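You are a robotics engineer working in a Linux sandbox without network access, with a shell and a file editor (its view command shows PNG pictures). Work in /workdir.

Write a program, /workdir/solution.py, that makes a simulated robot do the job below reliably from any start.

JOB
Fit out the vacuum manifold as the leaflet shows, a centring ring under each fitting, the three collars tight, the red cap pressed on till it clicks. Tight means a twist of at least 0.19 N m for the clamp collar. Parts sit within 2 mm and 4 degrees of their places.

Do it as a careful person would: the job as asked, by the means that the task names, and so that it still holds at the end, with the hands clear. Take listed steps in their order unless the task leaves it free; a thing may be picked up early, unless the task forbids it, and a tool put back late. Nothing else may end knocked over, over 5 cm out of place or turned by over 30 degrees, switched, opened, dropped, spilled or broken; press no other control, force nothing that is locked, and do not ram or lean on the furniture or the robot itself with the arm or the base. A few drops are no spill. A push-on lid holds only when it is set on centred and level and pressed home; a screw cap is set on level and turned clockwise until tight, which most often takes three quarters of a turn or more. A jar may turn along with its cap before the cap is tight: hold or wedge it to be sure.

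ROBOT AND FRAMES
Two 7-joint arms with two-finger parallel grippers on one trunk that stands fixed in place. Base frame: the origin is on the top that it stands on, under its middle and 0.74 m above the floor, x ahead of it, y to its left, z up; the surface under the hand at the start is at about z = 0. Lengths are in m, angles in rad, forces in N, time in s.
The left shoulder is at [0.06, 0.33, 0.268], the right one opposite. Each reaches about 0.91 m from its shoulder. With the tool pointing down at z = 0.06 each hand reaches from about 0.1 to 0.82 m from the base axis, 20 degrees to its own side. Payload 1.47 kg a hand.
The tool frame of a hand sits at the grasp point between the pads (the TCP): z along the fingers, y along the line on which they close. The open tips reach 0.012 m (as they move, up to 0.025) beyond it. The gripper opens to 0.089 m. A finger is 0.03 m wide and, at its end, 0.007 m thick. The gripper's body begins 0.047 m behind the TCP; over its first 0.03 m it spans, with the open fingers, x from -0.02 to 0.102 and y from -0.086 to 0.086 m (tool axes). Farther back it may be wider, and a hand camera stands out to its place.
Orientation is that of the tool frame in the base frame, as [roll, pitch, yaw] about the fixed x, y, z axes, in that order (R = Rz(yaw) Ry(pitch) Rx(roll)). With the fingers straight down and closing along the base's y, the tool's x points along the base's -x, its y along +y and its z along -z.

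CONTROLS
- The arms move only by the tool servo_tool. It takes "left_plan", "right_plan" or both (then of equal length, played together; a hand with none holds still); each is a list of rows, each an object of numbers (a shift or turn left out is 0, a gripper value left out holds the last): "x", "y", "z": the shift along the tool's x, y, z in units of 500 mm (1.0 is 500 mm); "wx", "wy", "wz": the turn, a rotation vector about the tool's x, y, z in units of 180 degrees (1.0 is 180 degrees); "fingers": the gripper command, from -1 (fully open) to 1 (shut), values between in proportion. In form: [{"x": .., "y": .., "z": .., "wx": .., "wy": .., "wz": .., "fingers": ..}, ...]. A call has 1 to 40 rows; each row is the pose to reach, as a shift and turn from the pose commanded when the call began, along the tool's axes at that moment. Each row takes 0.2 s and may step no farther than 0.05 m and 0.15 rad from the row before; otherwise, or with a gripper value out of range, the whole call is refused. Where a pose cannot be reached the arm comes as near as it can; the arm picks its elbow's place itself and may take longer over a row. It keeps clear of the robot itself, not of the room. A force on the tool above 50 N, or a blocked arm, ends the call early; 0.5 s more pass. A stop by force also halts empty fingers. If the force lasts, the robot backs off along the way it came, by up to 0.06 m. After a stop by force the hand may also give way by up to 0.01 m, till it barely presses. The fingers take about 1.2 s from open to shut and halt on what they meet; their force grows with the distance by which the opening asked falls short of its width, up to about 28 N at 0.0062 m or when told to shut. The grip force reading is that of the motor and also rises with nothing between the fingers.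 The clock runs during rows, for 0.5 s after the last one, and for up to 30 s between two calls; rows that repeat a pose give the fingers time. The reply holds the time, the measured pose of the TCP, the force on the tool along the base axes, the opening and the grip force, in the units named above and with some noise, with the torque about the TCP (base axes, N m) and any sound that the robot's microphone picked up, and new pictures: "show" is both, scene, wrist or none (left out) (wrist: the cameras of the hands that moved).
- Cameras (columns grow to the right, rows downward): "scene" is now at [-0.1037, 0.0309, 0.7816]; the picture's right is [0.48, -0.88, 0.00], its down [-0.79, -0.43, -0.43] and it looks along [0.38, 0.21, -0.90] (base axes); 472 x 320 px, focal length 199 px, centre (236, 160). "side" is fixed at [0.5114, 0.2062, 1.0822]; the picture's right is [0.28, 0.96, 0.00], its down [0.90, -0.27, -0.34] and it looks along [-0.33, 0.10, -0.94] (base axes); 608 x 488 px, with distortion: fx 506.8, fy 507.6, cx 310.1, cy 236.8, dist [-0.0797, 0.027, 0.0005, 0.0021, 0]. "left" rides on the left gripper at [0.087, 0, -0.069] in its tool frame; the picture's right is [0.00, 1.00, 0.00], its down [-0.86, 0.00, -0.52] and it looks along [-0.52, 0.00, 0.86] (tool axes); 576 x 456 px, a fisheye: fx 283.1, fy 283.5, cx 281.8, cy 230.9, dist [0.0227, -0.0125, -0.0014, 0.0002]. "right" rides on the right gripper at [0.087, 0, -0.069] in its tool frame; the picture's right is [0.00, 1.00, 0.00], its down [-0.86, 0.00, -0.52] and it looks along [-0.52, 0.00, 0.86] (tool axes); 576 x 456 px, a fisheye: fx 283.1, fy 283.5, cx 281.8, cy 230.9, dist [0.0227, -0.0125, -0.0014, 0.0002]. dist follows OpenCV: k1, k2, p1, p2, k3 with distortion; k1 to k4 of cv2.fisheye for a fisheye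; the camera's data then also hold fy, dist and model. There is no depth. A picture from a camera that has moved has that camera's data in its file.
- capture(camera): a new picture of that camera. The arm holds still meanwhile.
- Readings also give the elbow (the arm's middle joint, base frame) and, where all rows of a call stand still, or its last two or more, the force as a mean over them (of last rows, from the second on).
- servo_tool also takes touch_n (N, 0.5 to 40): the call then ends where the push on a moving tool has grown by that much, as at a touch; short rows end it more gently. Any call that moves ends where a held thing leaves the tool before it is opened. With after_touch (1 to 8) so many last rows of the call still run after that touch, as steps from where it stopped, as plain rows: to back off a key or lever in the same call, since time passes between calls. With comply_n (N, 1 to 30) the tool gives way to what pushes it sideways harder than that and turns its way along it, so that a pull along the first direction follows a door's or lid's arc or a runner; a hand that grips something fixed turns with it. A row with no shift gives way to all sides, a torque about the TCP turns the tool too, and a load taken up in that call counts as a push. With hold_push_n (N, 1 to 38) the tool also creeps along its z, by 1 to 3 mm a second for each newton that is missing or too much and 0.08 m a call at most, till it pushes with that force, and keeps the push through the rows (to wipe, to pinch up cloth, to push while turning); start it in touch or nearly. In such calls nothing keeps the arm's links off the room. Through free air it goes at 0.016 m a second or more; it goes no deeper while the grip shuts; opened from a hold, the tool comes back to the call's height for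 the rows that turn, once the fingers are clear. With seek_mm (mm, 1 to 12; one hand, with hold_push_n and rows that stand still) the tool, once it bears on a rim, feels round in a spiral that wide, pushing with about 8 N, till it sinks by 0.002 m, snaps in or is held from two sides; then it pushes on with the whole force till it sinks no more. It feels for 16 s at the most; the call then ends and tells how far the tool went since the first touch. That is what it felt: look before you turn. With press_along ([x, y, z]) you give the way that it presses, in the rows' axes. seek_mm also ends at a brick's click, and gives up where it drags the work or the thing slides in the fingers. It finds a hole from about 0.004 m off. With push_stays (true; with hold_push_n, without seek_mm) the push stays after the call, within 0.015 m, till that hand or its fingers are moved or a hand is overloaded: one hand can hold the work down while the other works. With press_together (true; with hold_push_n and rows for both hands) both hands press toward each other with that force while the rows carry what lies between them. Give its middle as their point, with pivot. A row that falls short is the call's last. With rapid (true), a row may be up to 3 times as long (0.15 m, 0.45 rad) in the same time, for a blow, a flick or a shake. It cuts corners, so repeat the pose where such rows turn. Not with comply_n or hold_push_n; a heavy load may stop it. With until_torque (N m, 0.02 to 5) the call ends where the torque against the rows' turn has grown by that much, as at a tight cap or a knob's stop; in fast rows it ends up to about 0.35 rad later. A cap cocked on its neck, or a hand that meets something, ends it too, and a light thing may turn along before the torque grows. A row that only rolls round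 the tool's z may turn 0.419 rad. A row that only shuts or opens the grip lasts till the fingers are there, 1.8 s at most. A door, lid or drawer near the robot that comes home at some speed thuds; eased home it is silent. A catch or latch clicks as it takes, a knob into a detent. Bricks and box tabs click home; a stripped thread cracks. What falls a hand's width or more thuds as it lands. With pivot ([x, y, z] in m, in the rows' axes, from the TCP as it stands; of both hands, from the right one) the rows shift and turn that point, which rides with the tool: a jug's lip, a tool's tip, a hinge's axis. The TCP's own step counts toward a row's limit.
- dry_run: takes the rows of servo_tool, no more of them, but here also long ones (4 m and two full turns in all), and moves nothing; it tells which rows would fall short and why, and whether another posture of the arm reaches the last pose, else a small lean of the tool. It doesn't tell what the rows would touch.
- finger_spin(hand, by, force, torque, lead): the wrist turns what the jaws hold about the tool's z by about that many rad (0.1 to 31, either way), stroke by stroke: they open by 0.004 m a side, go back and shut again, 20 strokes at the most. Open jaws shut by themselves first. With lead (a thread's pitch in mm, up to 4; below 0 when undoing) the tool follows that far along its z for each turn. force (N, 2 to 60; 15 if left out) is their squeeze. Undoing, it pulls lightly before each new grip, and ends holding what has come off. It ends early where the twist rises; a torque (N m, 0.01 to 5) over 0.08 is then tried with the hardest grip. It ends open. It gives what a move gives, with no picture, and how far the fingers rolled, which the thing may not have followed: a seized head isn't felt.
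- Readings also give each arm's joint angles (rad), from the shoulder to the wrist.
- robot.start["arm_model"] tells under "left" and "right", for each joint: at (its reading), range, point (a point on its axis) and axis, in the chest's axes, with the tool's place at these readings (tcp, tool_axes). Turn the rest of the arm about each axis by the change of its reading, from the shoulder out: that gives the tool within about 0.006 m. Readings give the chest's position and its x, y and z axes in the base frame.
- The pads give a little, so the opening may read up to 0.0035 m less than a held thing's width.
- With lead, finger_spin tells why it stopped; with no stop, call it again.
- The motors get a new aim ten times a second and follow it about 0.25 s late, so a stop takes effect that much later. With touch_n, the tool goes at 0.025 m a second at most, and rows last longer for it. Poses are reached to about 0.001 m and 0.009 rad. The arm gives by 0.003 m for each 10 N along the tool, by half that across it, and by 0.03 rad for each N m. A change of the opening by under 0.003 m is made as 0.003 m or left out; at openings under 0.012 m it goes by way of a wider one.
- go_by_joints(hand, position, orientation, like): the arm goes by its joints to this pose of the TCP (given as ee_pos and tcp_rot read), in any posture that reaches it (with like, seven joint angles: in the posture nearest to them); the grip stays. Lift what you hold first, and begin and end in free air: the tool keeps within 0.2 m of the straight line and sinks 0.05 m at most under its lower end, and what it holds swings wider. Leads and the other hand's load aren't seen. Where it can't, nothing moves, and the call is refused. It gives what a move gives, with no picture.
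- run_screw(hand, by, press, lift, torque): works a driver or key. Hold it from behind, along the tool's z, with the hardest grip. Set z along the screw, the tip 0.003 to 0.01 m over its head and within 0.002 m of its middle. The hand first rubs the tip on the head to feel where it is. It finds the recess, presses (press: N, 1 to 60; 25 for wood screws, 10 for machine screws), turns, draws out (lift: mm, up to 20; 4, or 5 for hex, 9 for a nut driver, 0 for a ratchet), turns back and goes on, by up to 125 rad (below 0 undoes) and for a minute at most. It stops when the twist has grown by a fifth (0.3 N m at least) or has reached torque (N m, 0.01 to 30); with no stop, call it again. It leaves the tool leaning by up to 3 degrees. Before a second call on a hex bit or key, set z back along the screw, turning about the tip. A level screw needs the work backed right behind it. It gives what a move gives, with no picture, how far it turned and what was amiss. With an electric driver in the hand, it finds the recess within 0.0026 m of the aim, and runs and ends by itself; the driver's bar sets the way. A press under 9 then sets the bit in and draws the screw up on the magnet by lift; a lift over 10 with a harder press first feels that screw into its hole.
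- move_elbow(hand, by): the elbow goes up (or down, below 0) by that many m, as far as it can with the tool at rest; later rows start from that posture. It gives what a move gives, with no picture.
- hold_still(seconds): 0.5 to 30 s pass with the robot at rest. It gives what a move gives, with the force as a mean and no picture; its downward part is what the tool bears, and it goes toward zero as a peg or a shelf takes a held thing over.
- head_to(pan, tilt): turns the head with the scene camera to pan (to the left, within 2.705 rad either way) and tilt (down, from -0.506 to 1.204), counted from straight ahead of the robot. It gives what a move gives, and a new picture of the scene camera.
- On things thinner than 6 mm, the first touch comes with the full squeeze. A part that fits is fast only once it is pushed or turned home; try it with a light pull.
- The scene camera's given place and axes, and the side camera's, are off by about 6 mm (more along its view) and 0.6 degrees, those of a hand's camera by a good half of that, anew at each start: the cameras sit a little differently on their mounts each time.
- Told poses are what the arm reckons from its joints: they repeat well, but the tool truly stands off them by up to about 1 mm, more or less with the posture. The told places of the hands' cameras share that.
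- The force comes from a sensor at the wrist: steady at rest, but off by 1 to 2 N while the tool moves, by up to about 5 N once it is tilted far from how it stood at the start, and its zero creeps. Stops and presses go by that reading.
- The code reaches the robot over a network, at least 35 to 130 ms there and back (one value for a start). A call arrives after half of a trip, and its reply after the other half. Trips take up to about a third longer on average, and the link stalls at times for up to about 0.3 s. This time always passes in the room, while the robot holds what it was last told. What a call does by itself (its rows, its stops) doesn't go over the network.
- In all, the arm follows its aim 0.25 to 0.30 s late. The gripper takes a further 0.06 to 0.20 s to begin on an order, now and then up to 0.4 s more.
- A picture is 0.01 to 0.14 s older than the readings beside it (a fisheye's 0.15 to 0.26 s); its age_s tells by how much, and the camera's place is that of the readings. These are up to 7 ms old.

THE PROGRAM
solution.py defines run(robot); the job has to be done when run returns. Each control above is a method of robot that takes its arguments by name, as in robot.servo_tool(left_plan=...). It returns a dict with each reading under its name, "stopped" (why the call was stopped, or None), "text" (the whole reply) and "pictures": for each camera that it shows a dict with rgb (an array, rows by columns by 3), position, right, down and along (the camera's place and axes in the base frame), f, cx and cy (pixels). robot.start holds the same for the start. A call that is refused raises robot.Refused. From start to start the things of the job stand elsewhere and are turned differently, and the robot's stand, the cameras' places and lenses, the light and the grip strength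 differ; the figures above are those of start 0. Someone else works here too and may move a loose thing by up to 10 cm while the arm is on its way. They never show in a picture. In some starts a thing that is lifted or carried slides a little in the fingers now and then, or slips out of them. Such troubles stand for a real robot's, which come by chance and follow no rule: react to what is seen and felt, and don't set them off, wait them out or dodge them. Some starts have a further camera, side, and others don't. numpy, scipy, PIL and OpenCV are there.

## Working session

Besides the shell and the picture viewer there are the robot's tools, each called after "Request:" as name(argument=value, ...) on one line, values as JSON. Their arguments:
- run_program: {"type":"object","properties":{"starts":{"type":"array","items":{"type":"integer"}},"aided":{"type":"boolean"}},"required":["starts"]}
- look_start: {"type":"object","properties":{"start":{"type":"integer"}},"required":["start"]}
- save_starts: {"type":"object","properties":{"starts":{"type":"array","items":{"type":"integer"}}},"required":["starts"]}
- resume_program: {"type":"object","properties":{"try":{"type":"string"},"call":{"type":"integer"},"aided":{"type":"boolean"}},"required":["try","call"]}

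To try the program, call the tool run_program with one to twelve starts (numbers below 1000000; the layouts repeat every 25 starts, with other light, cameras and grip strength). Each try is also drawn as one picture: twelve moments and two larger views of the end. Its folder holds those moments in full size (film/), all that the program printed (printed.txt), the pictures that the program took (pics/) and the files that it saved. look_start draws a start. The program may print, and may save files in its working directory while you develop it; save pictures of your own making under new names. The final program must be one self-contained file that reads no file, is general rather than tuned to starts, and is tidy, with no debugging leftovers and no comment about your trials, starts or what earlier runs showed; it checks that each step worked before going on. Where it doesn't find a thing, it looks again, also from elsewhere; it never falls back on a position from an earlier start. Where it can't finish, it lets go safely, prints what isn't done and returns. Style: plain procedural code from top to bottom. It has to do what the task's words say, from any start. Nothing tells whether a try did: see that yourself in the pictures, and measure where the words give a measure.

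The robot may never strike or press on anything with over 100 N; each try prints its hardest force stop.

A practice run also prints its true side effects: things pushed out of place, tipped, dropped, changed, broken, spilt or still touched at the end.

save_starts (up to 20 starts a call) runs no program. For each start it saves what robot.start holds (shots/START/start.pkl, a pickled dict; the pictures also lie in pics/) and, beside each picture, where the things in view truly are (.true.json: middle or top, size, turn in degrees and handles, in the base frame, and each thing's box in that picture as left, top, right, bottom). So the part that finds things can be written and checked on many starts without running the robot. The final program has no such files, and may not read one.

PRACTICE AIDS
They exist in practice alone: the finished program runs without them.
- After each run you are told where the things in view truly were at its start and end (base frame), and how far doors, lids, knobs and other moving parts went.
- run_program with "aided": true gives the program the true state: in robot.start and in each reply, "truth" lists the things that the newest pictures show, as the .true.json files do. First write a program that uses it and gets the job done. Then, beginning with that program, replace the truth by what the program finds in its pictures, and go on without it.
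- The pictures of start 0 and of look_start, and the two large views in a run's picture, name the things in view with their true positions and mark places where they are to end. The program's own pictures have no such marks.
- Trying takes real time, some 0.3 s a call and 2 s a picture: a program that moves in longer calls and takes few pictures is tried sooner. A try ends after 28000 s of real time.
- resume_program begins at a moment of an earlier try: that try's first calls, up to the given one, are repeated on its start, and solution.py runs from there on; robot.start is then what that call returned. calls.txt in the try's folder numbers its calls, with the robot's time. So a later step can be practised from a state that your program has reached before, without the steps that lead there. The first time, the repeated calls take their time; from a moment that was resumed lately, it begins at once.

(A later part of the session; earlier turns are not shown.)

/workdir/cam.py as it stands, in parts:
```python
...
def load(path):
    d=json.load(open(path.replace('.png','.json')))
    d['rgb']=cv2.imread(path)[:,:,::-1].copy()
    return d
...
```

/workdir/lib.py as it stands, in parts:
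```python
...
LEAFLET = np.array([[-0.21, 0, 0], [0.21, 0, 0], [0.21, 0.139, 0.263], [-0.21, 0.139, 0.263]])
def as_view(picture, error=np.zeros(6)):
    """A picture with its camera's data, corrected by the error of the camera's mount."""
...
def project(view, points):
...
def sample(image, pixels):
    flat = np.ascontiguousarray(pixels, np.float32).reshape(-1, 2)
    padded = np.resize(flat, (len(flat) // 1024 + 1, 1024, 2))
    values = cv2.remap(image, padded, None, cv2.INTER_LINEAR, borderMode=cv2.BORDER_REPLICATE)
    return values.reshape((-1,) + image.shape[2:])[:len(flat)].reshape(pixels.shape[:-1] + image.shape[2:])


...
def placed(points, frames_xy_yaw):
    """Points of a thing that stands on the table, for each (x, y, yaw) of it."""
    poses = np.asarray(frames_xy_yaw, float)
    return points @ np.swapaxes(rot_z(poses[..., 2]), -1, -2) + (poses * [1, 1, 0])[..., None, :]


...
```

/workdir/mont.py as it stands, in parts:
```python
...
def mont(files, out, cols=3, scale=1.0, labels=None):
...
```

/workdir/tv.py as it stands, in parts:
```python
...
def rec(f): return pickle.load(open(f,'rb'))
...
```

```bash
cd /workdir && cat src/c_see.py src/d_parts.py
```

```text
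# ---------------------------------------------------------------- pictures

PITCH = 0.09
BORE_Z = 0.070
LEAFLET = np.array([[-0.21, 0, 0], [0.21, 0, 0], [0.21, 0.139, 0.263], [-0.21, 0.139, 0.263]])


def as_view(picture, error=np.zeros(6)):
    """A picture with its camera's data, corrected by the error of the camera's mount."""
    left, _, right = np.linalg.svd(np.array([picture[name] for name in ("right", "down", "along")]).T)
    view = SimpleNamespace(
        told=(np.array(picture["position"], float), left @ right), dist=picture.get("dist"),
        focal=np.array([picture["f"], picture.get("fy", picture["f"])]), middle=np.array([picture["cx"], picture["cy"]]))
    rgb = cv2.GaussianBlur(np.asarray(picture["rgb"], np.float32), (0, 0), 0.7) + 12
    view.colour = np.log(rgb)
    view.grey = view.colour.mean(2)
    slope = cv2.Sobel(rgb, -1, 1, 0, scale=1 / 8) + 1j * cv2.Sobel(rgb, -1, 0, 1, scale=1 / 8)
    strength = np.sqrt((np.abs(slope) ** 2).mean(2)) + 1e-3
    weakest = 0.03 * cv2.blur(rgb.mean(2), (9, 9))
    edges = (slope ** 2).mean(2) / strength / (cv2.dilate(strength, np.ones((5, 5))) + weakest)
    view.edges = np.dstack([edges.real, edges.imag]).astype(np.float32)
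    return remounted(view, error)


def remounted(view, error):
    place, axes = view.told
    view.place, view.axes = place + axes @ error[:3], axes @ from_rotvec(error[3:])
    return view


def lens_curve(view, angle):
    return np.polyval(np.append(view.dist[::-1], 1), angle ** 2)


def project(view, points):
    local = (points - view.place) @ view.axes
    if view.dist is None:
        return view.middle + view.focal * local[..., :2] / np.maximum(local[..., 2:], 1e-3)
    off_axis = norm(local[..., :2])[..., None] + 1e-12
    angle = np.minimum(np.arctan2(off_axis, local[..., 2:]), 1.5)
    return view.middle + view.focal * local[..., :2] * angle * lens_curve(view, angle) / off_axis


def rays(view, pixels):
    flat = (pixels - view.middle) / view.focal
    if view.dist is None:
        return unit(np.concatenate([flat, np.ones_like(flat[..., :1])], -1)) @ view.axes.T
    angle = bent = norm(flat)[..., None]
    for _ in range(5):
        angle = bent / lens_curve(view, angle)
    return np.concatenate([unit(flat) * np.sin(angle), np.cos(angle)], -1) @ view.axes.T


def sample(image, pixels):
    flat = np.ascontiguousarray(pixels, np.float32).reshape(-1, 2)
    padded = np.resize(flat, (len(flat) // 1024 + 1, 1024, 2))
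    values = cv2.remap(image, padded, None, cv2.INTER_LINEAR, borderMode=cv2.BORDER_REPLICATE)
    return values.reshape((-1,) + image.shape[2:])[:len(flat)].reshape(pixels.shape[:-1] + image.shape[2:])


def depth_rays(view):
    height, width = view.grey.shape
    return rays(view, np.stack(np.meshgrid(np.arange(1, width, 3), np.arange(1, height, 3)), -1)).astype(np.float32)


def depth_map(view, centres, radii):
    """How far the camera sees before it meets one of these balls, for every third pixel."""
    ways = depth_rays(view)
    offsets = (centres - view.place).astype(np.float32)
    apart = norm(offsets) > radii + 0.012
    offsets, radii = offsets[apart], radii[apart].astype(np.float32)
    along = ways @ offsets.T
    met = (along > 0) & (dot(offsets, offsets) - along ** 2 < radii ** 2)
    depth = np.where(met, along - radii / 2, 9).min(-1)
    if view.dist is not None:
        depth[(ways @ view.axes[:, 2] < 0.58) | (ways @ view.axes[:, 1] > 0.55)] = 0
    return depth


def in_sight(view, points):
    """Whether points lie in the picture with nothing of the robot before them."""
    pixels = project(view, points)
    inside = ((pixels > 3) & (pixels < np.array(view.grey.shape[::-1]) - 4)).all(-1)
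    cells = np.where(inside[..., None], pixels // 3, 0).astype(int)
    return inside & (view.depth[cells[..., 1], cells[..., 0]] > norm(points - view.place))


def trunk_balls():
    rows = [(*point, radius) for a, b, radius in MAST[:3] for point in np.linspace(a, b, 2 + int(norm(np.subtract(b, a)) / 0.015))]
    rows = [row for row in rows if row[2] < 0.55] + [(0, 0, 0.01, 0.05)]
    rows += [(x, y, 0.098, 0.016) for x in np.arange(-0.07, 0.07, 0.015) for y in (-0.016, 0, 0.016)]
    for x, y, _ in SHOULDER.values():
        rows += [(x, y, z, 0.05) for z in np.arange(0.03, 0.27, 0.025)] + [(x, y, 0, 0.064), (x - 0.07, y, 0.03, 0.028)]
    return np.array(rows)


def robot_balls(job):
    """Centres and radii of balls that cover the robot as it stands."""
    trunk = trunk_balls()
    arms = [body_balls(hand, reading(job, hand, "joint angles"), reading(job, hand, "width")) for hand in HANDS]
    return np.vstack([trunk[:, :3]] + [arm[0][0] for arm in arms]), np.concatenate([trunk[:, 3]] + [arm[1] for arm in arms])


def look(job, camera):
    if camera in HANDS:
        order(job, "hold_still", seconds=0.5)
    view = as_view(order(job, "capture", camera=camera)["pictures"][camera], job.mount_error[camera])
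    view.depth = depth_map(view, *robot_balls(job))
    return view


def level_grid(centre, reach, step):
    line = np.arange(-reach, reach + step / 2, step)
    return np.stack(np.meshgrid(centre[0] + line, centre[1] + line, 0.0, indexing="ij"), -1)[:, :, 0]


def ring_mean(layer, inner, outer, step):
    """Mean of a map over an annulus round each of its cells."""
    distance = norm(level_grid((0, 0), step * np.ceil(outer / step), step))
    kernel = np.clip((outer - distance) / step + 0.5, 0, 1) * np.clip((distance - inner) / step + 0.5 + (inner == 0), 0, 1)
    return cv2.filter2D(layer.astype(np.float32), -1, (kernel / kernel.sum()).astype(np.float32))


def peaks(layer, apart, count):
    """Cells of the highest local maxima of a map."""
    cells = np.argwhere((layer == ndimage.maximum_filter(layer, apart)) & (layer > 0))
    return tuple(cells[np.argsort(-layer[tuple(cells.T)])[:count]].T)


def placed(points, frames_xy_yaw):
    """Points of a thing that stands on the table, for each (x, y, yaw) of it."""
    poses = np.asarray(frames_xy_yaw, float)
    return points @ np.swapaxes(rot_z(poses[..., 2]), -1, -2) + (poses * [1, 1, 0])[..., None, :]


def step_across(view, poses, inner, outer):
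    """How much brighter a picture is at some points of a thing than at their partners just outside."""
    inner, outer = placed(inner, poses), placed(outer, poses)
    step = sample(view.grey, project(view, inner)) - sample(view.grey, project(view, outer))
    return np.clip(step, -0.25, 0.25) * 4 * (in_sight(view, inner) & in_sight(view, outer))


def find_manifold(view):
    """(x, y, yaw) of the middle port with x towards PUMP and the labels towards -y, and how sure that is."""
    step = 0.002
    grid = level_grid((0.25, 0), 0.6, step) + BORE_Z * UP
    layer = sample(view.grey, project(view, grid))
    bores = (ring_mean(layer, 0.013, 0.019, step) - ring_mean(layer, 0, 0.008, step)) * in_sight(view, grid)
    cells = peaks(bores, 9, 150)
    spots, darkness = grid[cells], np.minimum(bores[cells], 0.6)
    label = np.array([(x, y, 0.006) for x in np.linspace(-0.12, 0.12, 17) for y in (-0.0315, -0.0505)])
    beside = label + np.tile([[0, 0.009, 0], [0, -0.009, 0]], (17, 1))
    best = (0.0, None)
    for a, c in np.argwhere(np.abs(norm(spots[:, None] - spots) - 2 * PITCH) < 0.01):
        b = norm(spots - (spots[a] + spots[c]) / 2).argmin()
        if norm(spots[b] - (spots[a] + spots[c]) / 2) < 0.006:
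            along = spots[c] - spots[a]
            pose = np.append(spots[[a, b, c], :2].mean(0), np.arctan2(along[1], along[0]))
            shifts = np.linspace(-0.006, 0.006, 5)[:, None] * [-np.sin(pose[2]), np.cos(pose[2]), 0]
            score = darkness[[a, b, c]].min() + step_across(view, pose + shifts, label, beside).mean(-1).max()
            best = max(best, (score, pose), key=lambda found: found[0])
    return best


def find_leaflet(views, manifold):
    """(x, y, yaw) of the middle of the leaflet's foot, and how sure that is."""
    rim = np.concatenate([np.linspace(LEAFLET[k - 1], LEAFLET[k], 12)[1:-1] for k in range(4)])
    inward = np.repeat([np.cross(np.cross(LEAFLET[1] - LEAFLET[0], LEAFLET[3] - LEAFLET[0]), LEAFLET[k] - LEAFLET[k - 1])
                        for k in range(4)], 10, 0)
    best = np.append(placed(np.array([[0, 0.25, 0]]), manifold)[0, :2], manifold[2])
    for reach, step, swing, turns in ((0.45, 0.015, 0.7, 19), (0.02, 0.004, 0.08, 9)):
        spots = level_grid(best, reach, step).reshape(-1, 3)
        spots = spots[np.abs(((spots - manifold * [1, 1, 0]) @ rot_z(manifold[2]))[:, 1] - 0.25) < 0.2]
        poses = (spots[:, None] + (best[2] + np.linspace(-swing, swing, turns))[:, None] * UP).reshape(-1, 3)
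        offset = unit(inward) * (0.004 + step / 2)
        scores = np.mean([step_across(view, poses, rim + offset, rim - offset).mean(-1) for view in views], 0)
        best = poses[scores.argmax()]
    return scores.max(), best


def mask_furniture(view, manifold, leaflet):
    """Let the leaflet and the manifold's pipe hide what lies behind them, as the robot does."""
    pipe = [(x, 0, 0.036) for x in np.arange(-0.12, 0.121, 0.012)] + [(x, 0, 0.056) for x in (-PITCH, 0, PITCH)]
    depth = np.minimum(view.depth, depth_map(view, placed(np.array(pipe), manifold), np.full(len(pipe), 0.021)))
    corner, across, _, up = placed(LEAFLET, leaflet)
    face = np.linalg.inv(np.array([across - corner, up - corner, unit(np.cross(across - corner, up - corner))]))
    eye, ways = (view.place - corner) @ face, depth_rays(view) @ face
    reach = -eye[2] / (ways[..., 2] + 1e-9)
    met = (reach > 0) & (np.abs(eye[:2] + reach[..., None] * ways[..., :2] - 0.5) < 0.54).all(-1)
    return SimpleNamespace(**{**vars(view), "depth": np.where(met, np.minimum(depth, reach - 0.03), depth)})


# ---------------------------------------------------------------- the parts

def round_shape(section, rims, walls):
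    """A turned part, from millimetres: its half section (r, z), its rims (r, z, rounding) and walls (r, z, z)."""
    solid = np.zeros((320, 120), np.uint8)
    cv2.fillPoly(solid, [np.round(4 * np.array(section)).astype(np.int32)], 1)
    solid = cv2.erode(solid, np.ones((3, 3)), borderType=cv2.BORDER_REPLICATE)
    radius, height = np.max(section, 0) / 1000
    steps = [(r / 1000, z / 1000) for r, z in section if not any(p >= r and q >= z and (p, q) != (r, z) for p, q in section)]
    return SimpleNamespace(solid=solid > 0, rims=np.array(rims) / 1000, walls=np.reshape(walls, (-1, 3)) / 1000,
                           radius=radius, height=height, steps=steps)


FLANGE = [(0, 0), (20, 0), (20, 5), (12, 5)]
FLANGE_RIMS = [(20, 1, 0), (20, 5, 0)]
SHAPES = {
    "port": round_shape([(0, 0), (20.5, 0), (20.5, 4), (14, 4), (14, 0)], [(10.3, 0, 0)], []),
    "ring": round_shape([(10.5, 0), (13, 0), (13, 3), (16.3, 3), (17.5, 5), (16.3, 7), (13, 7), (13, 10), (10.5, 10)],
                        [(15, 5.1, 2.7), (13, 9.7, 0), (10.4, 9.7, 0)], []),
    "gauge": round_shape(FLANGE + [(12, 20), (15, 21), (15, 66), (13.5, 69), (0, 69)],
                         FLANGE_RIMS + [(14.7, 21, 0), (13.5, 69, 0)], [(15, 22, 65)]),
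    "valve": round_shape(FLANGE + [(12, 37), (13.3, 38), (13.3, 53), (12.2, 55), (0, 55)],
                         FLANGE_RIMS + [(13.2, 38, 0), (12.2, 55, 0)], [(13.3, 39, 53)]),
    "nozzle": round_shape(FLANGE + [(12, 26), (6.3, 31), (6.1, 54.3), (0, 54.3)],
                          FLANGE_RIMS + [(12, 26, 0), (6.5, 30.5, 0), (6.1, 54.3, 0)], [(12, 8, 25), (6.5, 32, 52)]),
    "collar": round_shape([(21, 0), (26.7, 0), (26.7, 22), (16.3, 22), (16.3, 15), (21, 15)],
                          [(26.8, 0.7, 0), (26.6, 21.8, 0), (16.3, 21.5, 0)], [(26.7, 2, 21)]),
    "cap": round_shape([(0, 0), (10.5, 0), (10.5, 21.5), (5, 23), (0, 23)],
                       [(10.5, 0.7, 0), (10.3, 21.5, 0)], [(10.5, 2, 21)])}
# What gives a part away: weights of red, green and blue (or edges), its height, and annuli (from, to, weight).
DARK = (-1 / 3, -1 / 3, -1 / 3)
CLUES = {"ring": (DARK, 0.005, [(0.0135, 0.0175, 1), (0.021, 0.026, -0.5), (0, 0.012, -0.5)]),
         "gauge": ((-0.5, -0.5, 1), 0.062, [(0, 0.012, 1), (0.034, 0.042, -1)]),
         "valve": ((-0.5, 1, -0.5), 0.05, [(0, 0.011, 1), (0.028, 0.036, -1)]),
         "nozzle": (None, 0.008, [(0, 0.022, 2), (0.036, 0.046, -2)]),
         "collar": (DARK, 0.014, [(0.016, 0.024, 1), (0.036, 0.042, -1)]),
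         "cap": ((1, -0.5, -0.5), 0.015, [(0, 0.008, 1), (0.02, 0.028, -1)])}
PEG_Z = 0.016


def axes_along(axis):
    """Some frame whose z is this axis."""
    first = unit(np.cross([0.6, 0.8, 0.013], axis))
    return np.stack([first, np.cross(axis, first), axis], -1)


def outline(shape, foot, axis, eye):
    """Points, and directions, of the edges that a part shows to an eye."""
    axes = axes_along(axis)
    eye = (eye - foot) @ axes
    points, tangents = [], []
    for radius, z, rounding in shape.rims:
        out = rot_z(np.linspace(0, 2 * np.pi, int(radius / 0.0003), endpoint=False))[:, :, 0]
        tangents.append(np.cross(UP, out))
        points.append(radius * out + z * UP + rounding * unit(np.cross(tangents[-1], eye - radius * out - z * UP)))
    for radius, low, high in shape.walls:
        heights = np.arange(low, high, 0.0016)[:, None]
        for side in (1, -1) if norm(eye[:2]) > 1.2 * radius else ():
            out = rot_z(np.arctan2(eye[1], eye[0]) + side * np.arccos(radius / norm(eye[:2])))[:, 0]
            points.append(radius * out + heights * UP)
            tangents.append(np.tile(UP, (len(heights), 1)))
    points, tangents = np.concatenate(points), np.concatenate(tangents)
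    probes = points[:, None] + unit(eye - points)[:, None] * np.geomspace(0.0015, 0.07, 24)[:, None]
    rows, columns = (probes[..., 2] * 4000).astype(int), (norm(probes[..., :2]) * 4000).astype(int)
    free = ~(shape.solid[np.clip(rows, 0, 319), np.minimum(columns, 119)] & (rows >= 0)).any(1)
    return foot + points[free] @ axes.T, tangents[free] @ axes.T


def edge_match(view, points, tangents, shifts, blur=0.0):
    """For each shift of an outline, how well the picture's edges run along it."""
    pixels = project(view, points + shifts[:, None])
    way = project(view, points + 0.001 * tangents) - project(view, points)
    length = norm(way)
    way = unit(way)
    edges = sample(cv2.GaussianBlur(view.edges, (0, 0), blur) if blur else view.edges, pixels)
    along = edges[..., 0] * (way[:, 1] ** 2 - way[:, 0] ** 2) - edges[..., 1] * 2 * way[:, 0] * way[:, 1]
    return along @ length / (length.sum() + 0.05 * length.mean() * len(length)) if len(length) else np.zeros(len(shifts))


def fit_outline(view, kind, foot, axis=UP, reach=0.008, ways=np.eye(3)[:2]):
    """Shift a part along two ways till its outline lies on the picture's edges; gives the match and its foot."""
    pixel = norm(foot - view.place) / view.focal[0]
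    score = 0.0
    for reach, step in ((reach, pixel), (1.5 * pixel, pixel / 6)):
        points, tangents = outline(SHAPES[kind], foot, axis, view.place)
        seen = in_sight(view, points)
        if seen.mean() < 0.3:
            return 0.0, foot
        shifts = level_grid((0, 0), reach, step)[..., :2].reshape(-1, 2) @ ways
        scores = edge_match(view, points[seen], tangents[seen], shifts)
        score, foot = scores.max(), foot + shifts[scores.argmax()]
    return score, foot


def weight_of(view, points):
    """How much a picture counts for these points: more from near and from above, nothing where they are hidden."""
    offset = view.place - points
    return in_sight(view, points) * (offset[..., 2] > 0.45 * norm(offset)) * (view.focal[0] / 283 * 0.25 / norm(offset)) ** 2


def clue_map(views, kind, grid, step):
    """How much each place of a level grid looks like the foot of such a part, over several pictures."""
    mix, height, annuli = CLUES[kind]
    points = grid + height * UP
    total, weights = np.zeros(grid.shape[:2]), np.full(grid.shape[:2], 0.03)
    for view in views:
        weight = weight_of(view, points)
        if weight.any():
            layer = sample(norm(view.edges) if mix is None else view.colour @ np.float32(mix), project(view, points))
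            free = (weight > 0).astype(np.float32)
            shares = [ring_mean(free, inner, outer, step) for inner, outer, _ in annuli]
            clue = sum(factor * ring_mean(layer * free, inner, outer, step) / (share + 1e-3)
                       for (inner, outer, factor), share in zip(annuli, shares))
            weight = weight * (shares[0] > 0.5) * (np.min(shares, 0) > 0.3)
            total, weights = total + weight * clue, weights + weight
    return total / weights


def confirm(views, kind, foot, axis=UP, reach=0.008):
    """Fit a part in the three pictures that show it best; gives the mean match and its foot."""
    body = foot + np.linspace(0, SHAPES[kind].height, 3)[:, None] * axis
    weights = np.array([weight_of(view, body).mean() for view in views])
    best = [k for k in np.argsort(-weights)[:3] if weights[k] > 0.1]
    if not best:
        return 0.0, foot
    scores, feet = zip(*(fit_outline(views[k], kind, foot, axis, reach) for k in best))
    return np.average(scores, weights=weights[best]), np.average(feet, 0, weights[best] * (np.array(scores) + 1e-3) ** 2)
```

```bash
cd /workdir && cat src/e_room.py hook.py x2.py tv.py lay.py
```

```text
# ---------------------------------------------------------------- getting about

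PORT_TOP = 0.074
WORK_AREA = np.array([[-0.58, -0.30], [0.58, 0.36]])
BACK_LIMIT = 0.47


def block(pose, low, high):
    """The six planes of a box that is given in the frame (x, y, yaw) of a thing on the table."""
    axes, origin = rot_z(pose[2]).T, pose * [1, 1, 0]
    return np.vstack([np.c_[axes, axes @ origin + high], np.c_[-axes, -(axes @ origin + low)]])


def port_place(manifold, port):
    return placed(np.array([[(port - 1) * PITCH, 0, BORE_Z]]), manifold)[0]


def room_for(job, hand, without=(), other_joints=None):
    """What an arm has to keep clear of. Until every part is found, the table counts as full."""
    other = OTHER[hand]
    joints = reading(job, other, "joint angles") if other_joints is None else other_joints
    centres, radii, _ = body_balls(other, joints, reading(job, other, "width"))
    face = unit(np.cross(LEAFLET[1] - LEAFLET[0], LEAFLET[3] - LEAFLET[0])) @ rot_z(job.leaflet[2]).T
    solids = [np.vstack([block(job.leaflet, [-0.225, -0.012, -1], [0.225, 0.21, 0.275]),
                         np.append(face, face[:2] @ job.leaflet[:2] + 0.012)]),
              block(job.manifold, [-2, BACK_LIMIT, -1], [2, 2, 2]),
              block(job.manifold, [-0.156, -0.057, -1], [0.156, 0.037, 0.008])]
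    if job.searching:
        solids.append(block(job.manifold, [-2, -2, -1], [2, 2, 0.075]))
    posts = [(*port_place(job.manifold, port)[:2], 0.021, PORT_TOP) for port in range(3) if port not in without]
    capsules = [(*placed(np.array([[-0.12, 0, 0.036], [0.12, 0, 0.036]]), job.manifold), 0.021)]
    for part in job.parts:
        shape = SHAPES[part.kind]
        if any(part is thing for thing in without):
            continue
        if part.axis[2] < 0.9:
            capsules.append((part.foot, part.foot + part.axis * shape.height, shape.radius))
        else:
            posts += [(*part.foot[:2], radius, part.foot[2] + top) for radius, top in shape.steps]
    return {"posts": posts, "capsules": capsules, "solids": solids, "other arm": (centres[0], radii)}


def ranked_postures(job, hand, pose, room, width, load=None, margin=0.004):
    """Postures for a tool pose that keep a margin to everything, the best first, with their costs."""
    joints = postures(hand, *pose, count=60)
    costs = awkwardness(joints) + 0.02 * norm(joints - reading(job, hand, "joint angles")) ** 2
    joints, costs = joints[np.argsort(costs)[:40]], np.sort(costs)[:40]
    if not len(joints):
        return joints, costs
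    gaps = clearance(hand, joints, room, width, load)
    costs = costs + 60 * np.maximum(0, 0.02 - gaps)
    ranks = [k for k in np.argsort(costs) if gaps[k] >= margin]
    return joints[ranks], costs[ranks]


def travel(job, hand, goal, room=None, load=None):
    start = reading(job, hand, "joint angles")
    path = joint_path(hand, start, goal, room or room_for(job, hand), reading(job, hand, "width"), load)
    if path is None:
        raise Setback(f"no free way for the {hand} arm")
    job.parked[hand] = False
    for joints in path:
        go_by_joints(job, hand, start, joints)
        start = joints


def parked_posture(job, hand, swing=None):
    joints = reading(job, hand, "joint angles")
    return PARKED + np.array([joints[0] if swing is None else swing, 0, 0, 0, 0, 0, joints[6] / 2])


def park(job, hand, swing=None):
    if job.parked[hand] and swing is None:
        return
    room = room_for(job, hand)
    choices = np.array([parked_posture(job, hand, swing)] + [parked_posture(job, hand, s) for s in np.linspace(-2.4, 2.4, 13)])
    costs = np.abs(choices[:, 0] - choices[0, 0]) + 200 * np.maximum(0, 0.02 - clearance(hand, choices, room, FULL_WIDTH))
    travel(job, hand, choices[costs.argmin()], room)
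    job.parked[hand] = True


def room_beside_parked(job, hand, without=()):
    other = OTHER[hand]
    return room_for(job, hand, without, None if job.parked[other] else parked_posture(job, other))


def viewpoint(job, hand, target, distance, yaws, slant):
    """The cheapest posture from which the hand's camera has a free look at a point, with its cost."""
    room = room_beside_parked(job, hand)
    best = (np.inf, None)
    for yaw in yaws:
        axes = pointing_down(yaw)
        eye = target - distance * axes @ [-np.sin(slant), 0, np.cos(slant)]
        if gap_to_trunk(np.linspace(target + 0.03 * UP, eye, 15)).min() < 0.012:
            continue
        joints, costs = ranked_postures(job, hand, (eye - axes @ CAMERA_AT, axes), room, FULL_WIDTH, margin=0.015)
        if len(joints) and costs[0] < best[0]:
            best = (costs[0], joints[0])
    return best


def look_from(job, hand, joints):
    park(job, OTHER[hand])
    travel(job, hand, joints)
    if reading(job, hand, "width") < FULL_WIDTH - 0.005:
        set_opening(job, hand, FULL_WIDTH)
    return look(job, hand)


def calibrate(job, hand):
    """Look at the bores from all sides, and from that find how the camera sits and where the manifold is."""
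    middle = port_place(job.manifold, 1)
    stations = [viewpoint(job, hand, middle, distance, yaw + np.array([-0.25, 0, 0.25]), slant)[1]
                for yaw, (distance, slant) in zip(np.arange(8) * np.pi / 4, itertools.cycle([(0.16, 0.5), (0.27, 0.3)]))]
    views = [look_from(job, hand, joints) for joints in sorted((j for j in stations if j is not None), key=lambda j: j[6])]
    solve_mount(job, hand, views)
    return views


def solve_mount(job, hand, views):
    guess = np.concatenate([job.mount_error[hand], job.manifold])

    def misses(values):
        pixels = [project(remounted(view, values[:6]), port_place(values[6:], port)) - pixel for view, port, pixel in seen]
        return np.concatenate(pixels + [values[:6] / [0.01, 0.01, 0.01, 0.02, 0.02, 0.02]])

    for reach in (0.028, 0.004, 0.002):
        seen = []
        for view, port in itertools.product(views, range(3)):
            score, centre = fit_outline(remounted(view, guess[:6]), "port", port_place(guess[6:], port), reach=reach)
            if score > 0.4:
                seen.append((view, port, project(view, centre)))
        if len(seen) < 8:
            raise Setback(f"the {hand} camera does not make out the ports")
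        guess = least_squares(misses, guess, loss="cauchy", f_scale=max(0.5, reach * 150), x_scale=0.001).x
    if np.median(np.abs(misses(guess))) > 0.8:
        raise Setback(f"the {hand} camera's views of the ports disagree")
    job.mount_error[hand], job.manifold, job.manifold_for[hand] = guess[:6], guess[6:], guess[6:]
    job.dbg = (len(seen), np.median(np.abs(misses(guess))))


import pickle as _pk, os as _os
np.set_printoptions(precision=4, suppress=True, linewidth=200)
_n = [0]
_order = order
def order(job, control, **arguments):
    reply = _order(job, control, **arguments)
    if control == "capture":
        _n[0] += 1
        cam = arguments["camera"]
        _pk.dump(dict(camera=cam, picture=reply["pictures"][cam], truth=reply.get("truth"), tag=getattr(job, "tag", ""),
                      error=job.mount_error[cam], manifold=getattr(job, "manifold", None), leaflet=getattr(job, "leaflet", None),
                      state={k: v for k, v in job.state.items() if k.startswith(("left_", "right_", "t")) and k not in ("text", "truth")}),
                 open(f"v{_n[0]:03d}.pkl", "wb"))
    return reply


def run(robot):
    job = SimpleNamespace(robot=robot, state=dict(robot.start), aim={}, parts=[], searching=True, parked={h: True for h in HANDS},
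                          mount_error={c: np.zeros(6) for c in ("left", "right", "scene")}, manifold_for={})
    for hand in HANDS:
        job.aim[hand] = tool_pose(job, hand)
    for hand in HANDS:
        stand_up(job, hand)
    views = [look(job, "scene")]
    score, job.manifold = find_manifold(views[0])
    ls, job.leaflet = find_leaflet(views, job.manifold)
    print('%.2f %.2f' % (score, ls), end=' ')
    for hand in sorted(HANDS, key=lambda h: -norm(SHOULDER[h][:2] - job.manifold[:2])):
        job.tag = 'cal'
        v = calibrate(job, hand)
        print(hand[0], len(v), '%d %.2f' % job.dbg, job.manifold, end=' ')
        job.tag = 'survey'
        for u, w in ((-0.42, 0.1), (-0.35, -0.18), (0.35, -0.18), (0.35, 0.12)):
            target = placed(np.array([[u, w, 0]]), job.manifold)[0]
            if norm(SHOULDER[hand] - target) < norm(SHOULDER[OTHER[hand]] - target):
                c, j = viewpoint(job, hand, target, 0.36, np.arange(12) * np.pi / 6, 0.3)
                if j is not None: look_from(job, hand, j)
    _pk.dump((job.mount_error, job.manifold_for, job.leaflet), open('cal.pkl', 'wb'))
import numpy as np,cv2,json,pickle,os,glob,time
from lib import *
from lay import things
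from mont import mont
np.set_printoptions(precision=4,suppress=True,linewidth=200)
def pic(path):
    d=json.load(open(path.replace('.png','.json')));d['rgb']=cv2.imread(path)[:,:,::-1].copy()
    if 'dist' in d:d['dist']=np.array(d['dist'])
    return d
def fakejob(state): return SimpleNamespace(state=state)
def overlay(view,rgb,items,centre,size=70,zoom=4):
    c=project(view,np.array(centre,float)).astype(int)
    im=cv2.copyMakeBorder(rgb[:,:,::-1],400,400,400,400,0)[c[1]+400-size:c[1]+400+size,c[0]+400-size:c[0]+400+size]
    im=cv2.resize(im,None,fx=zoom,fy=zoom,interpolation=cv2.INTER_CUBIC)
    for kind,foot,axis in items:
        P,T=outline(SHAPES[kind],np.array(foot,float),np.array(axis,float),view.place);s=in_sight(view,P)
        for p,ok in zip((project(view,P)-c+size+.5)*zoom-.5,s):
            cv2.circle(im,(int(p[0]*16),int(p[1]*16)),12,(0,255,255) if ok else (255,0,255),-1,cv2.LINE_AA,4)
    return im
KIND={'centring ring':'ring','gauge head':'gauge','vent valve':'valve','hose nozzle':'nozzle','clamp collar':'collar','dust cap':'cap'}
def rec(f): return pickle.load(open(f,'rb'))
def viewof(r,error=None):
    v=as_view(r['picture'],r['error'] if error is None else error);v.depth=depth_map(v,*robot_balls(fakejob(r['state'])));return v
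import pickle,json,glob,os
def things(i):
    seen={}
    for f in glob.glob(f'shots/{i}/pics/*.true.json'):
        for t in json.load(open(f))['things']:
            seen[(t['name'],tuple(t['centre']))]=t
    return sorted(seen.values(),key=lambda t:t['name'])
if __name__=='__main__':
  for i in range(25):
    if not os.path.exists(f'shots/{i}/start.pkl'): continue
    s=pickle.load(open(f'shots/{i}/start.pkl','rb'))
    print(i, s['left_ee_pos'], s['right_ee_pos'], list(s['pictures'])[3:], s.get('head pan, tilt'), s['pictures']['scene']['position'])
    if i>8: print('    ',' '.join(f"{t['name'].split()[-1]}({t['centre'][0]:.2f},{t['centre'][1]:.2f}{','+str(int(t['yaw'])) if t['name'] in('leaflet','ring stand') else ''})" for t in things(i)))
```

```bash
cd /workdir && cat t13.py mont.py; ls runs; ls runs/015 | head; ls runs/015/* | head -60; python3 -c "
import json
d=json.load(open('shots/8/pics/000_scene.true.json'))
print(d.keys())
for t in d['things']: print(t)
"
```

```text
from tv import *
import sys
res={k:[[],[]] for k in CLUES}
for d in sorted(glob.glob('runs/01[345]*')):
    if not os.path.exists(d+'/cal.pkl'): continue
    E,M,Lf=rec(d+'/cal.pkl');M=M['left'];R=[rec(f) for f in sorted(glob.glob(d+'/v*.pkl'))[1:]];t0=time.time()
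    V=[mask_furniture(viewof(r,E[r['camera']]),M,Lf) for r in R];t1=time.time()
    T={(t['name'],tuple(t['centre'])) for r in R for t in r['truth'] if t['name'] in KIND}
    step=0.003;grid=placed(np.stack(np.meshgrid(np.arange(-.58,.58,step),np.arange(-.3,.36,step),0.,indexing='ij'),-1).reshape(-1,3),M).reshape(387,-1,3)
    out=''
    for k in CLUES:
        g=grid+UP*(PEG_Z if k=='ring' else 0);c=clue_map(V,k,g,step);cells=peaks(c,11,12 if k=='nozzle' else 5)
        tr=[np.array(p) for n,p in T if KIND[n]==k];got=0
        for p,cl in zip(g[cells],c[cells]):
            s,ft=confirm(V,k,p);e=min([norm(t[:2]-ft[:2]) for t in tr]+[9])
            near=min((norm(np.array(q[:2])-ft[:2]),KIND[n]) for n,q in T)
            if e<0.006: res[k][0].append((cl,s,e,d[-2:]));got+=1
            else: res[k][1].append((cl,s,near[0],near[1],d[-2:],ft[:2].round(2).tolist()))
        if got<(3 if k in('ring','collar') else 1): out+=f' MISS {k}'
    print(d[-7:],'%.1f %.1f'%(t1-t0,time.time()-t1),out,end=';',flush=True)
for k,(a,b) in res.items():
    A=np.array([x[:3] for x in a]);print('\n',k,len(a),'clue',np.sort(A[:,0])[:4].round(2),'edge',np.sort(A[:,1])[:4].round(2),'err',np.sort(A[:,2])[[len(A)//2,-2,-1]])
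    for x in sorted(b,key=lambda x:-x[0]*x[1])[:7 if k=='nozzle' else 3]: print('     false %.2f %.2f %.3f'%x[:3],*x[3:])
pickle.dump(res,open('det.pkl','wb'))
import sys, cv2, numpy as np
def mont(files, out, cols=3, scale=1.0, labels=None):
    ims=[cv2.imread(f) if isinstance(f,str) else f for f in files]
    ims=[cv2.resize(i,None,fx=scale,fy=scale,interpolation=cv2.INTER_CUBIC if scale>1 else cv2.INTER_AREA) if scale!=1 else i for i in ims]
    H=max(i.shape[0] for i in ims); W=max(i.shape[1] for i in ims)
    rows=(len(ims)+cols-1)//cols
    M=np.zeros((rows*H,cols*W,3),np.uint8)
    for k,i in enumerate(ims):
        r,c=divmod(k,cols)
        M[r*H:r*H+i.shape[0],c*W:c*W+i.shape[1]]=i
        l=labels[k] if labels else (files[k][-24:] if isinstance(files[k],str) else str(k))
        cv2.putText(M,str(l),(c*W+3,r*H+14),0,0.45,(0,255,255),1)
    cv2.imwrite(out,M)
if __name__=='__main__':
    mont(sys.argv[4:],sys.argv[1],int(sys.argv[2]),float(sys.argv[3]))
003_start8
004_start8
005_start8
006_start8
007_start8
008_start8
009_start8
010_start8
011_start8
012_start0
012_start1
012_start2
012_start3
013_start1
013_start8
014_start25
014_start27
014_start28
014_start29
014_start30
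014_start32
014_start34
014_start35
014_start36
014_start37
015_start38
015_start39
015_start40
015_start41
015_start43
015_start44
015_start45
015_start46
015_start47
015_start48
015_start49
dict_keys(['time_s', 'things'])
{'name': 'centring ring', 'centre': [0.49, 0.436, 0.021], 'size': [0.036, 0.034, 0.01], 'yaw': -140.0, 'tilt': 0, 'foot_top_z': [0.016, 0.026]}
{'name': 'gauge head', 'centre': [0.529, 0.56, 0.035], 'size': [0.04, 0.04, 0.069], 'yaw': -156.0, 'tilt': 0, 'foot_top_z': [0.0, 0.069], 'box': [152, 116, 163, 129]}
{'name': 'centring ring', 'centre': [0.436, 0.391, 0.021], 'size': [0.036, 0.034, 0.01], 'yaw': -140.0, 'tilt': 0, 'foot_top_z': [0.016, 0.026]}
{'name': 'vent valve', 'centre': [0.232, 0.348, 0.028], 'size': [0.04, 0.04, 0.055], 'yaw': -115.0, 'tilt': 0, 'foot_top_z': [0.0, 0.055]}
{'name': 'centring ring', 'centre': [0.382, 0.346, 0.021], 'size': [0.036, 0.034, 0.01], 'yaw': -140.0, 'tilt': 0, 'foot_top_z': [0.016, 0.026]}
{'name': 'hose nozzle', 'centre': [0.478, 0.198, 0.027], 'size': [0.04, 0.04, 0.054], 'yaw': -158.0, 'tilt': 0, 'foot_top_z': [0.0, 0.054], 'box': [217, 136, 224, 147]}
{'name': 'clamp collar', 'centre': [0.289, -0.146, 0.011], 'size': [0.054, 0.054, 0.022], 'yaw': 128.0, 'tilt': 0, 'foot_top_z': [0.0, 0.022], 'box': [279, 181, 292, 194]}
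{'name': 'clamp collar', 'centre': [0.215, -0.097, 0.011], 'size': [0.054, 0.054, 0.022], 'yaw': 42.0, 'tilt': 0, 'foot_top_z': [0.0, 0.022], 'box': [266, 194, 280, 208]}
{'name': 'clamp collar', 'centre': [0.371, 0.15, 0.011], 'size': [0.054, 0.054, 0.022], 'yaw': 24.0, 'tilt': 0, 'foot_top_z': [0.0, 0.022], 'box': [219, 155, 230, 167]}
{'name': 'dust cap', 'centre': [0.262, 0.04, 0.012], 'size': [0.021, 0.021, 0.023], 'yaw': 64.0, 'tilt': 0, 'foot_top_z': [0.0, 0.023]}
{'name': 'leaflet', 'centre': [0.614, -0.029, 0.133], 'size': [0.42, 0.193, 0.265], 'yaw': -134.0, 'tilt': 0, 'foot_top_z': [0.0, 0.265], 'box': [231, 81, 322, 166]}
{'name': 'ring stand', 'centre': [0.436, 0.391, 0.011], 'size': [0.2, 0.056, 0.021], 'yaw': -140.0, 'tilt': 0, 'foot_top_z': [0.0, 0.021], 'box': [171, 129, 195, 160]}ls: cannot access 'runs/015': No such file or directory
ls: cannot access 'runs/015/*': No such file or directory
```

View /workdir/start0/pics/000_side.png

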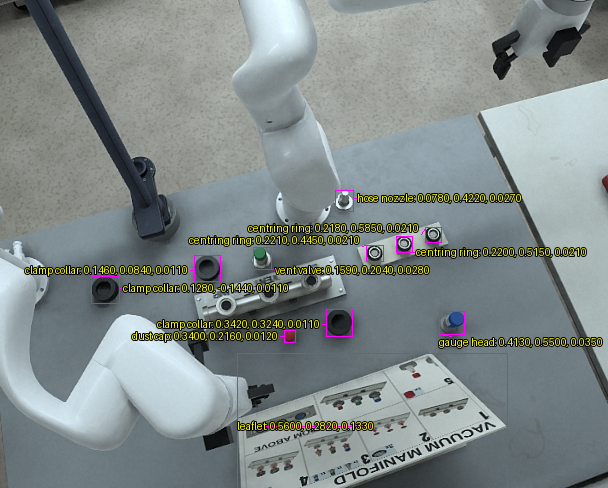

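```bash
cd /workdir && ls v | head -50; cat > m4.py <<'EOF'
from tv import *
best=[]
for d in sorted(glob.glob('runs/01[345]*'))[:12]:
    if not os.path.exists(d+'/cal.pkl'): continue
    E,M,Lf=rec(d+'/cal.pkl')
    for f in sorted(glob.glob(d+'/v*.pkl'))[1:]:
        r=rec(f);v=as_view(r['picture'],E[r['camera']]);C=placed(LEAFLET,Lf);p=project(v,C)
        if (p>5).all() and (p<[570,450]).all(): best.append((abs(cv2.contourArea(p.astype(np.float32))),f,Lf,E[r['camera']]))
best.sort(key=lambda x:-x[0]);ims=[]
for a,f,Lf,e in best[:2]:
    r=rec(f);v=as_view(r['picture'],e);C=placed(LEAFLET,Lf)
    u,w=np.meshgrid(np.linspace(-.03,1.03,700),np.linspace(1.03,-.03,500));P=C[0]+u[...,None]*(C[1]-C[0])+w[...,None]*(C[3]-C[0])
    ims.append(sample(r['picture']['rgb'],project(v,P))[:,:,::-1].copy())
mont(ims,'v/leaf.png',2)
EOF
python3 m4.py
```

```text
a.png
b.pngTraceback (most recent call last):
  File "/workdir/m4.py", line 14, in <module>
    mont(ims,'v/leaf.png',2)
    ~~~~^^^^^^^^^^^^^^^^^^^^
  File "/workdir/mont.py", line 5, in mont
    H=max(i.shape[0] for i in ims); W=max(i.shape[1] for i in ims)
ValueError: max() iterable argument is empty
```

View /workdir/v/leaf.png

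```text
The path /workdir/v/leaf.png does not exist. Please provide a valid path.
```

```bash
cd /workdir && sed -i 's/if (p>5).all() and (p<\[570,450\]).all():/if (p>-15).all() and (p<[590,470]).all():/; s/\[:12\]//' m4.py && python3 m4.py
```

```text
(no output)
```

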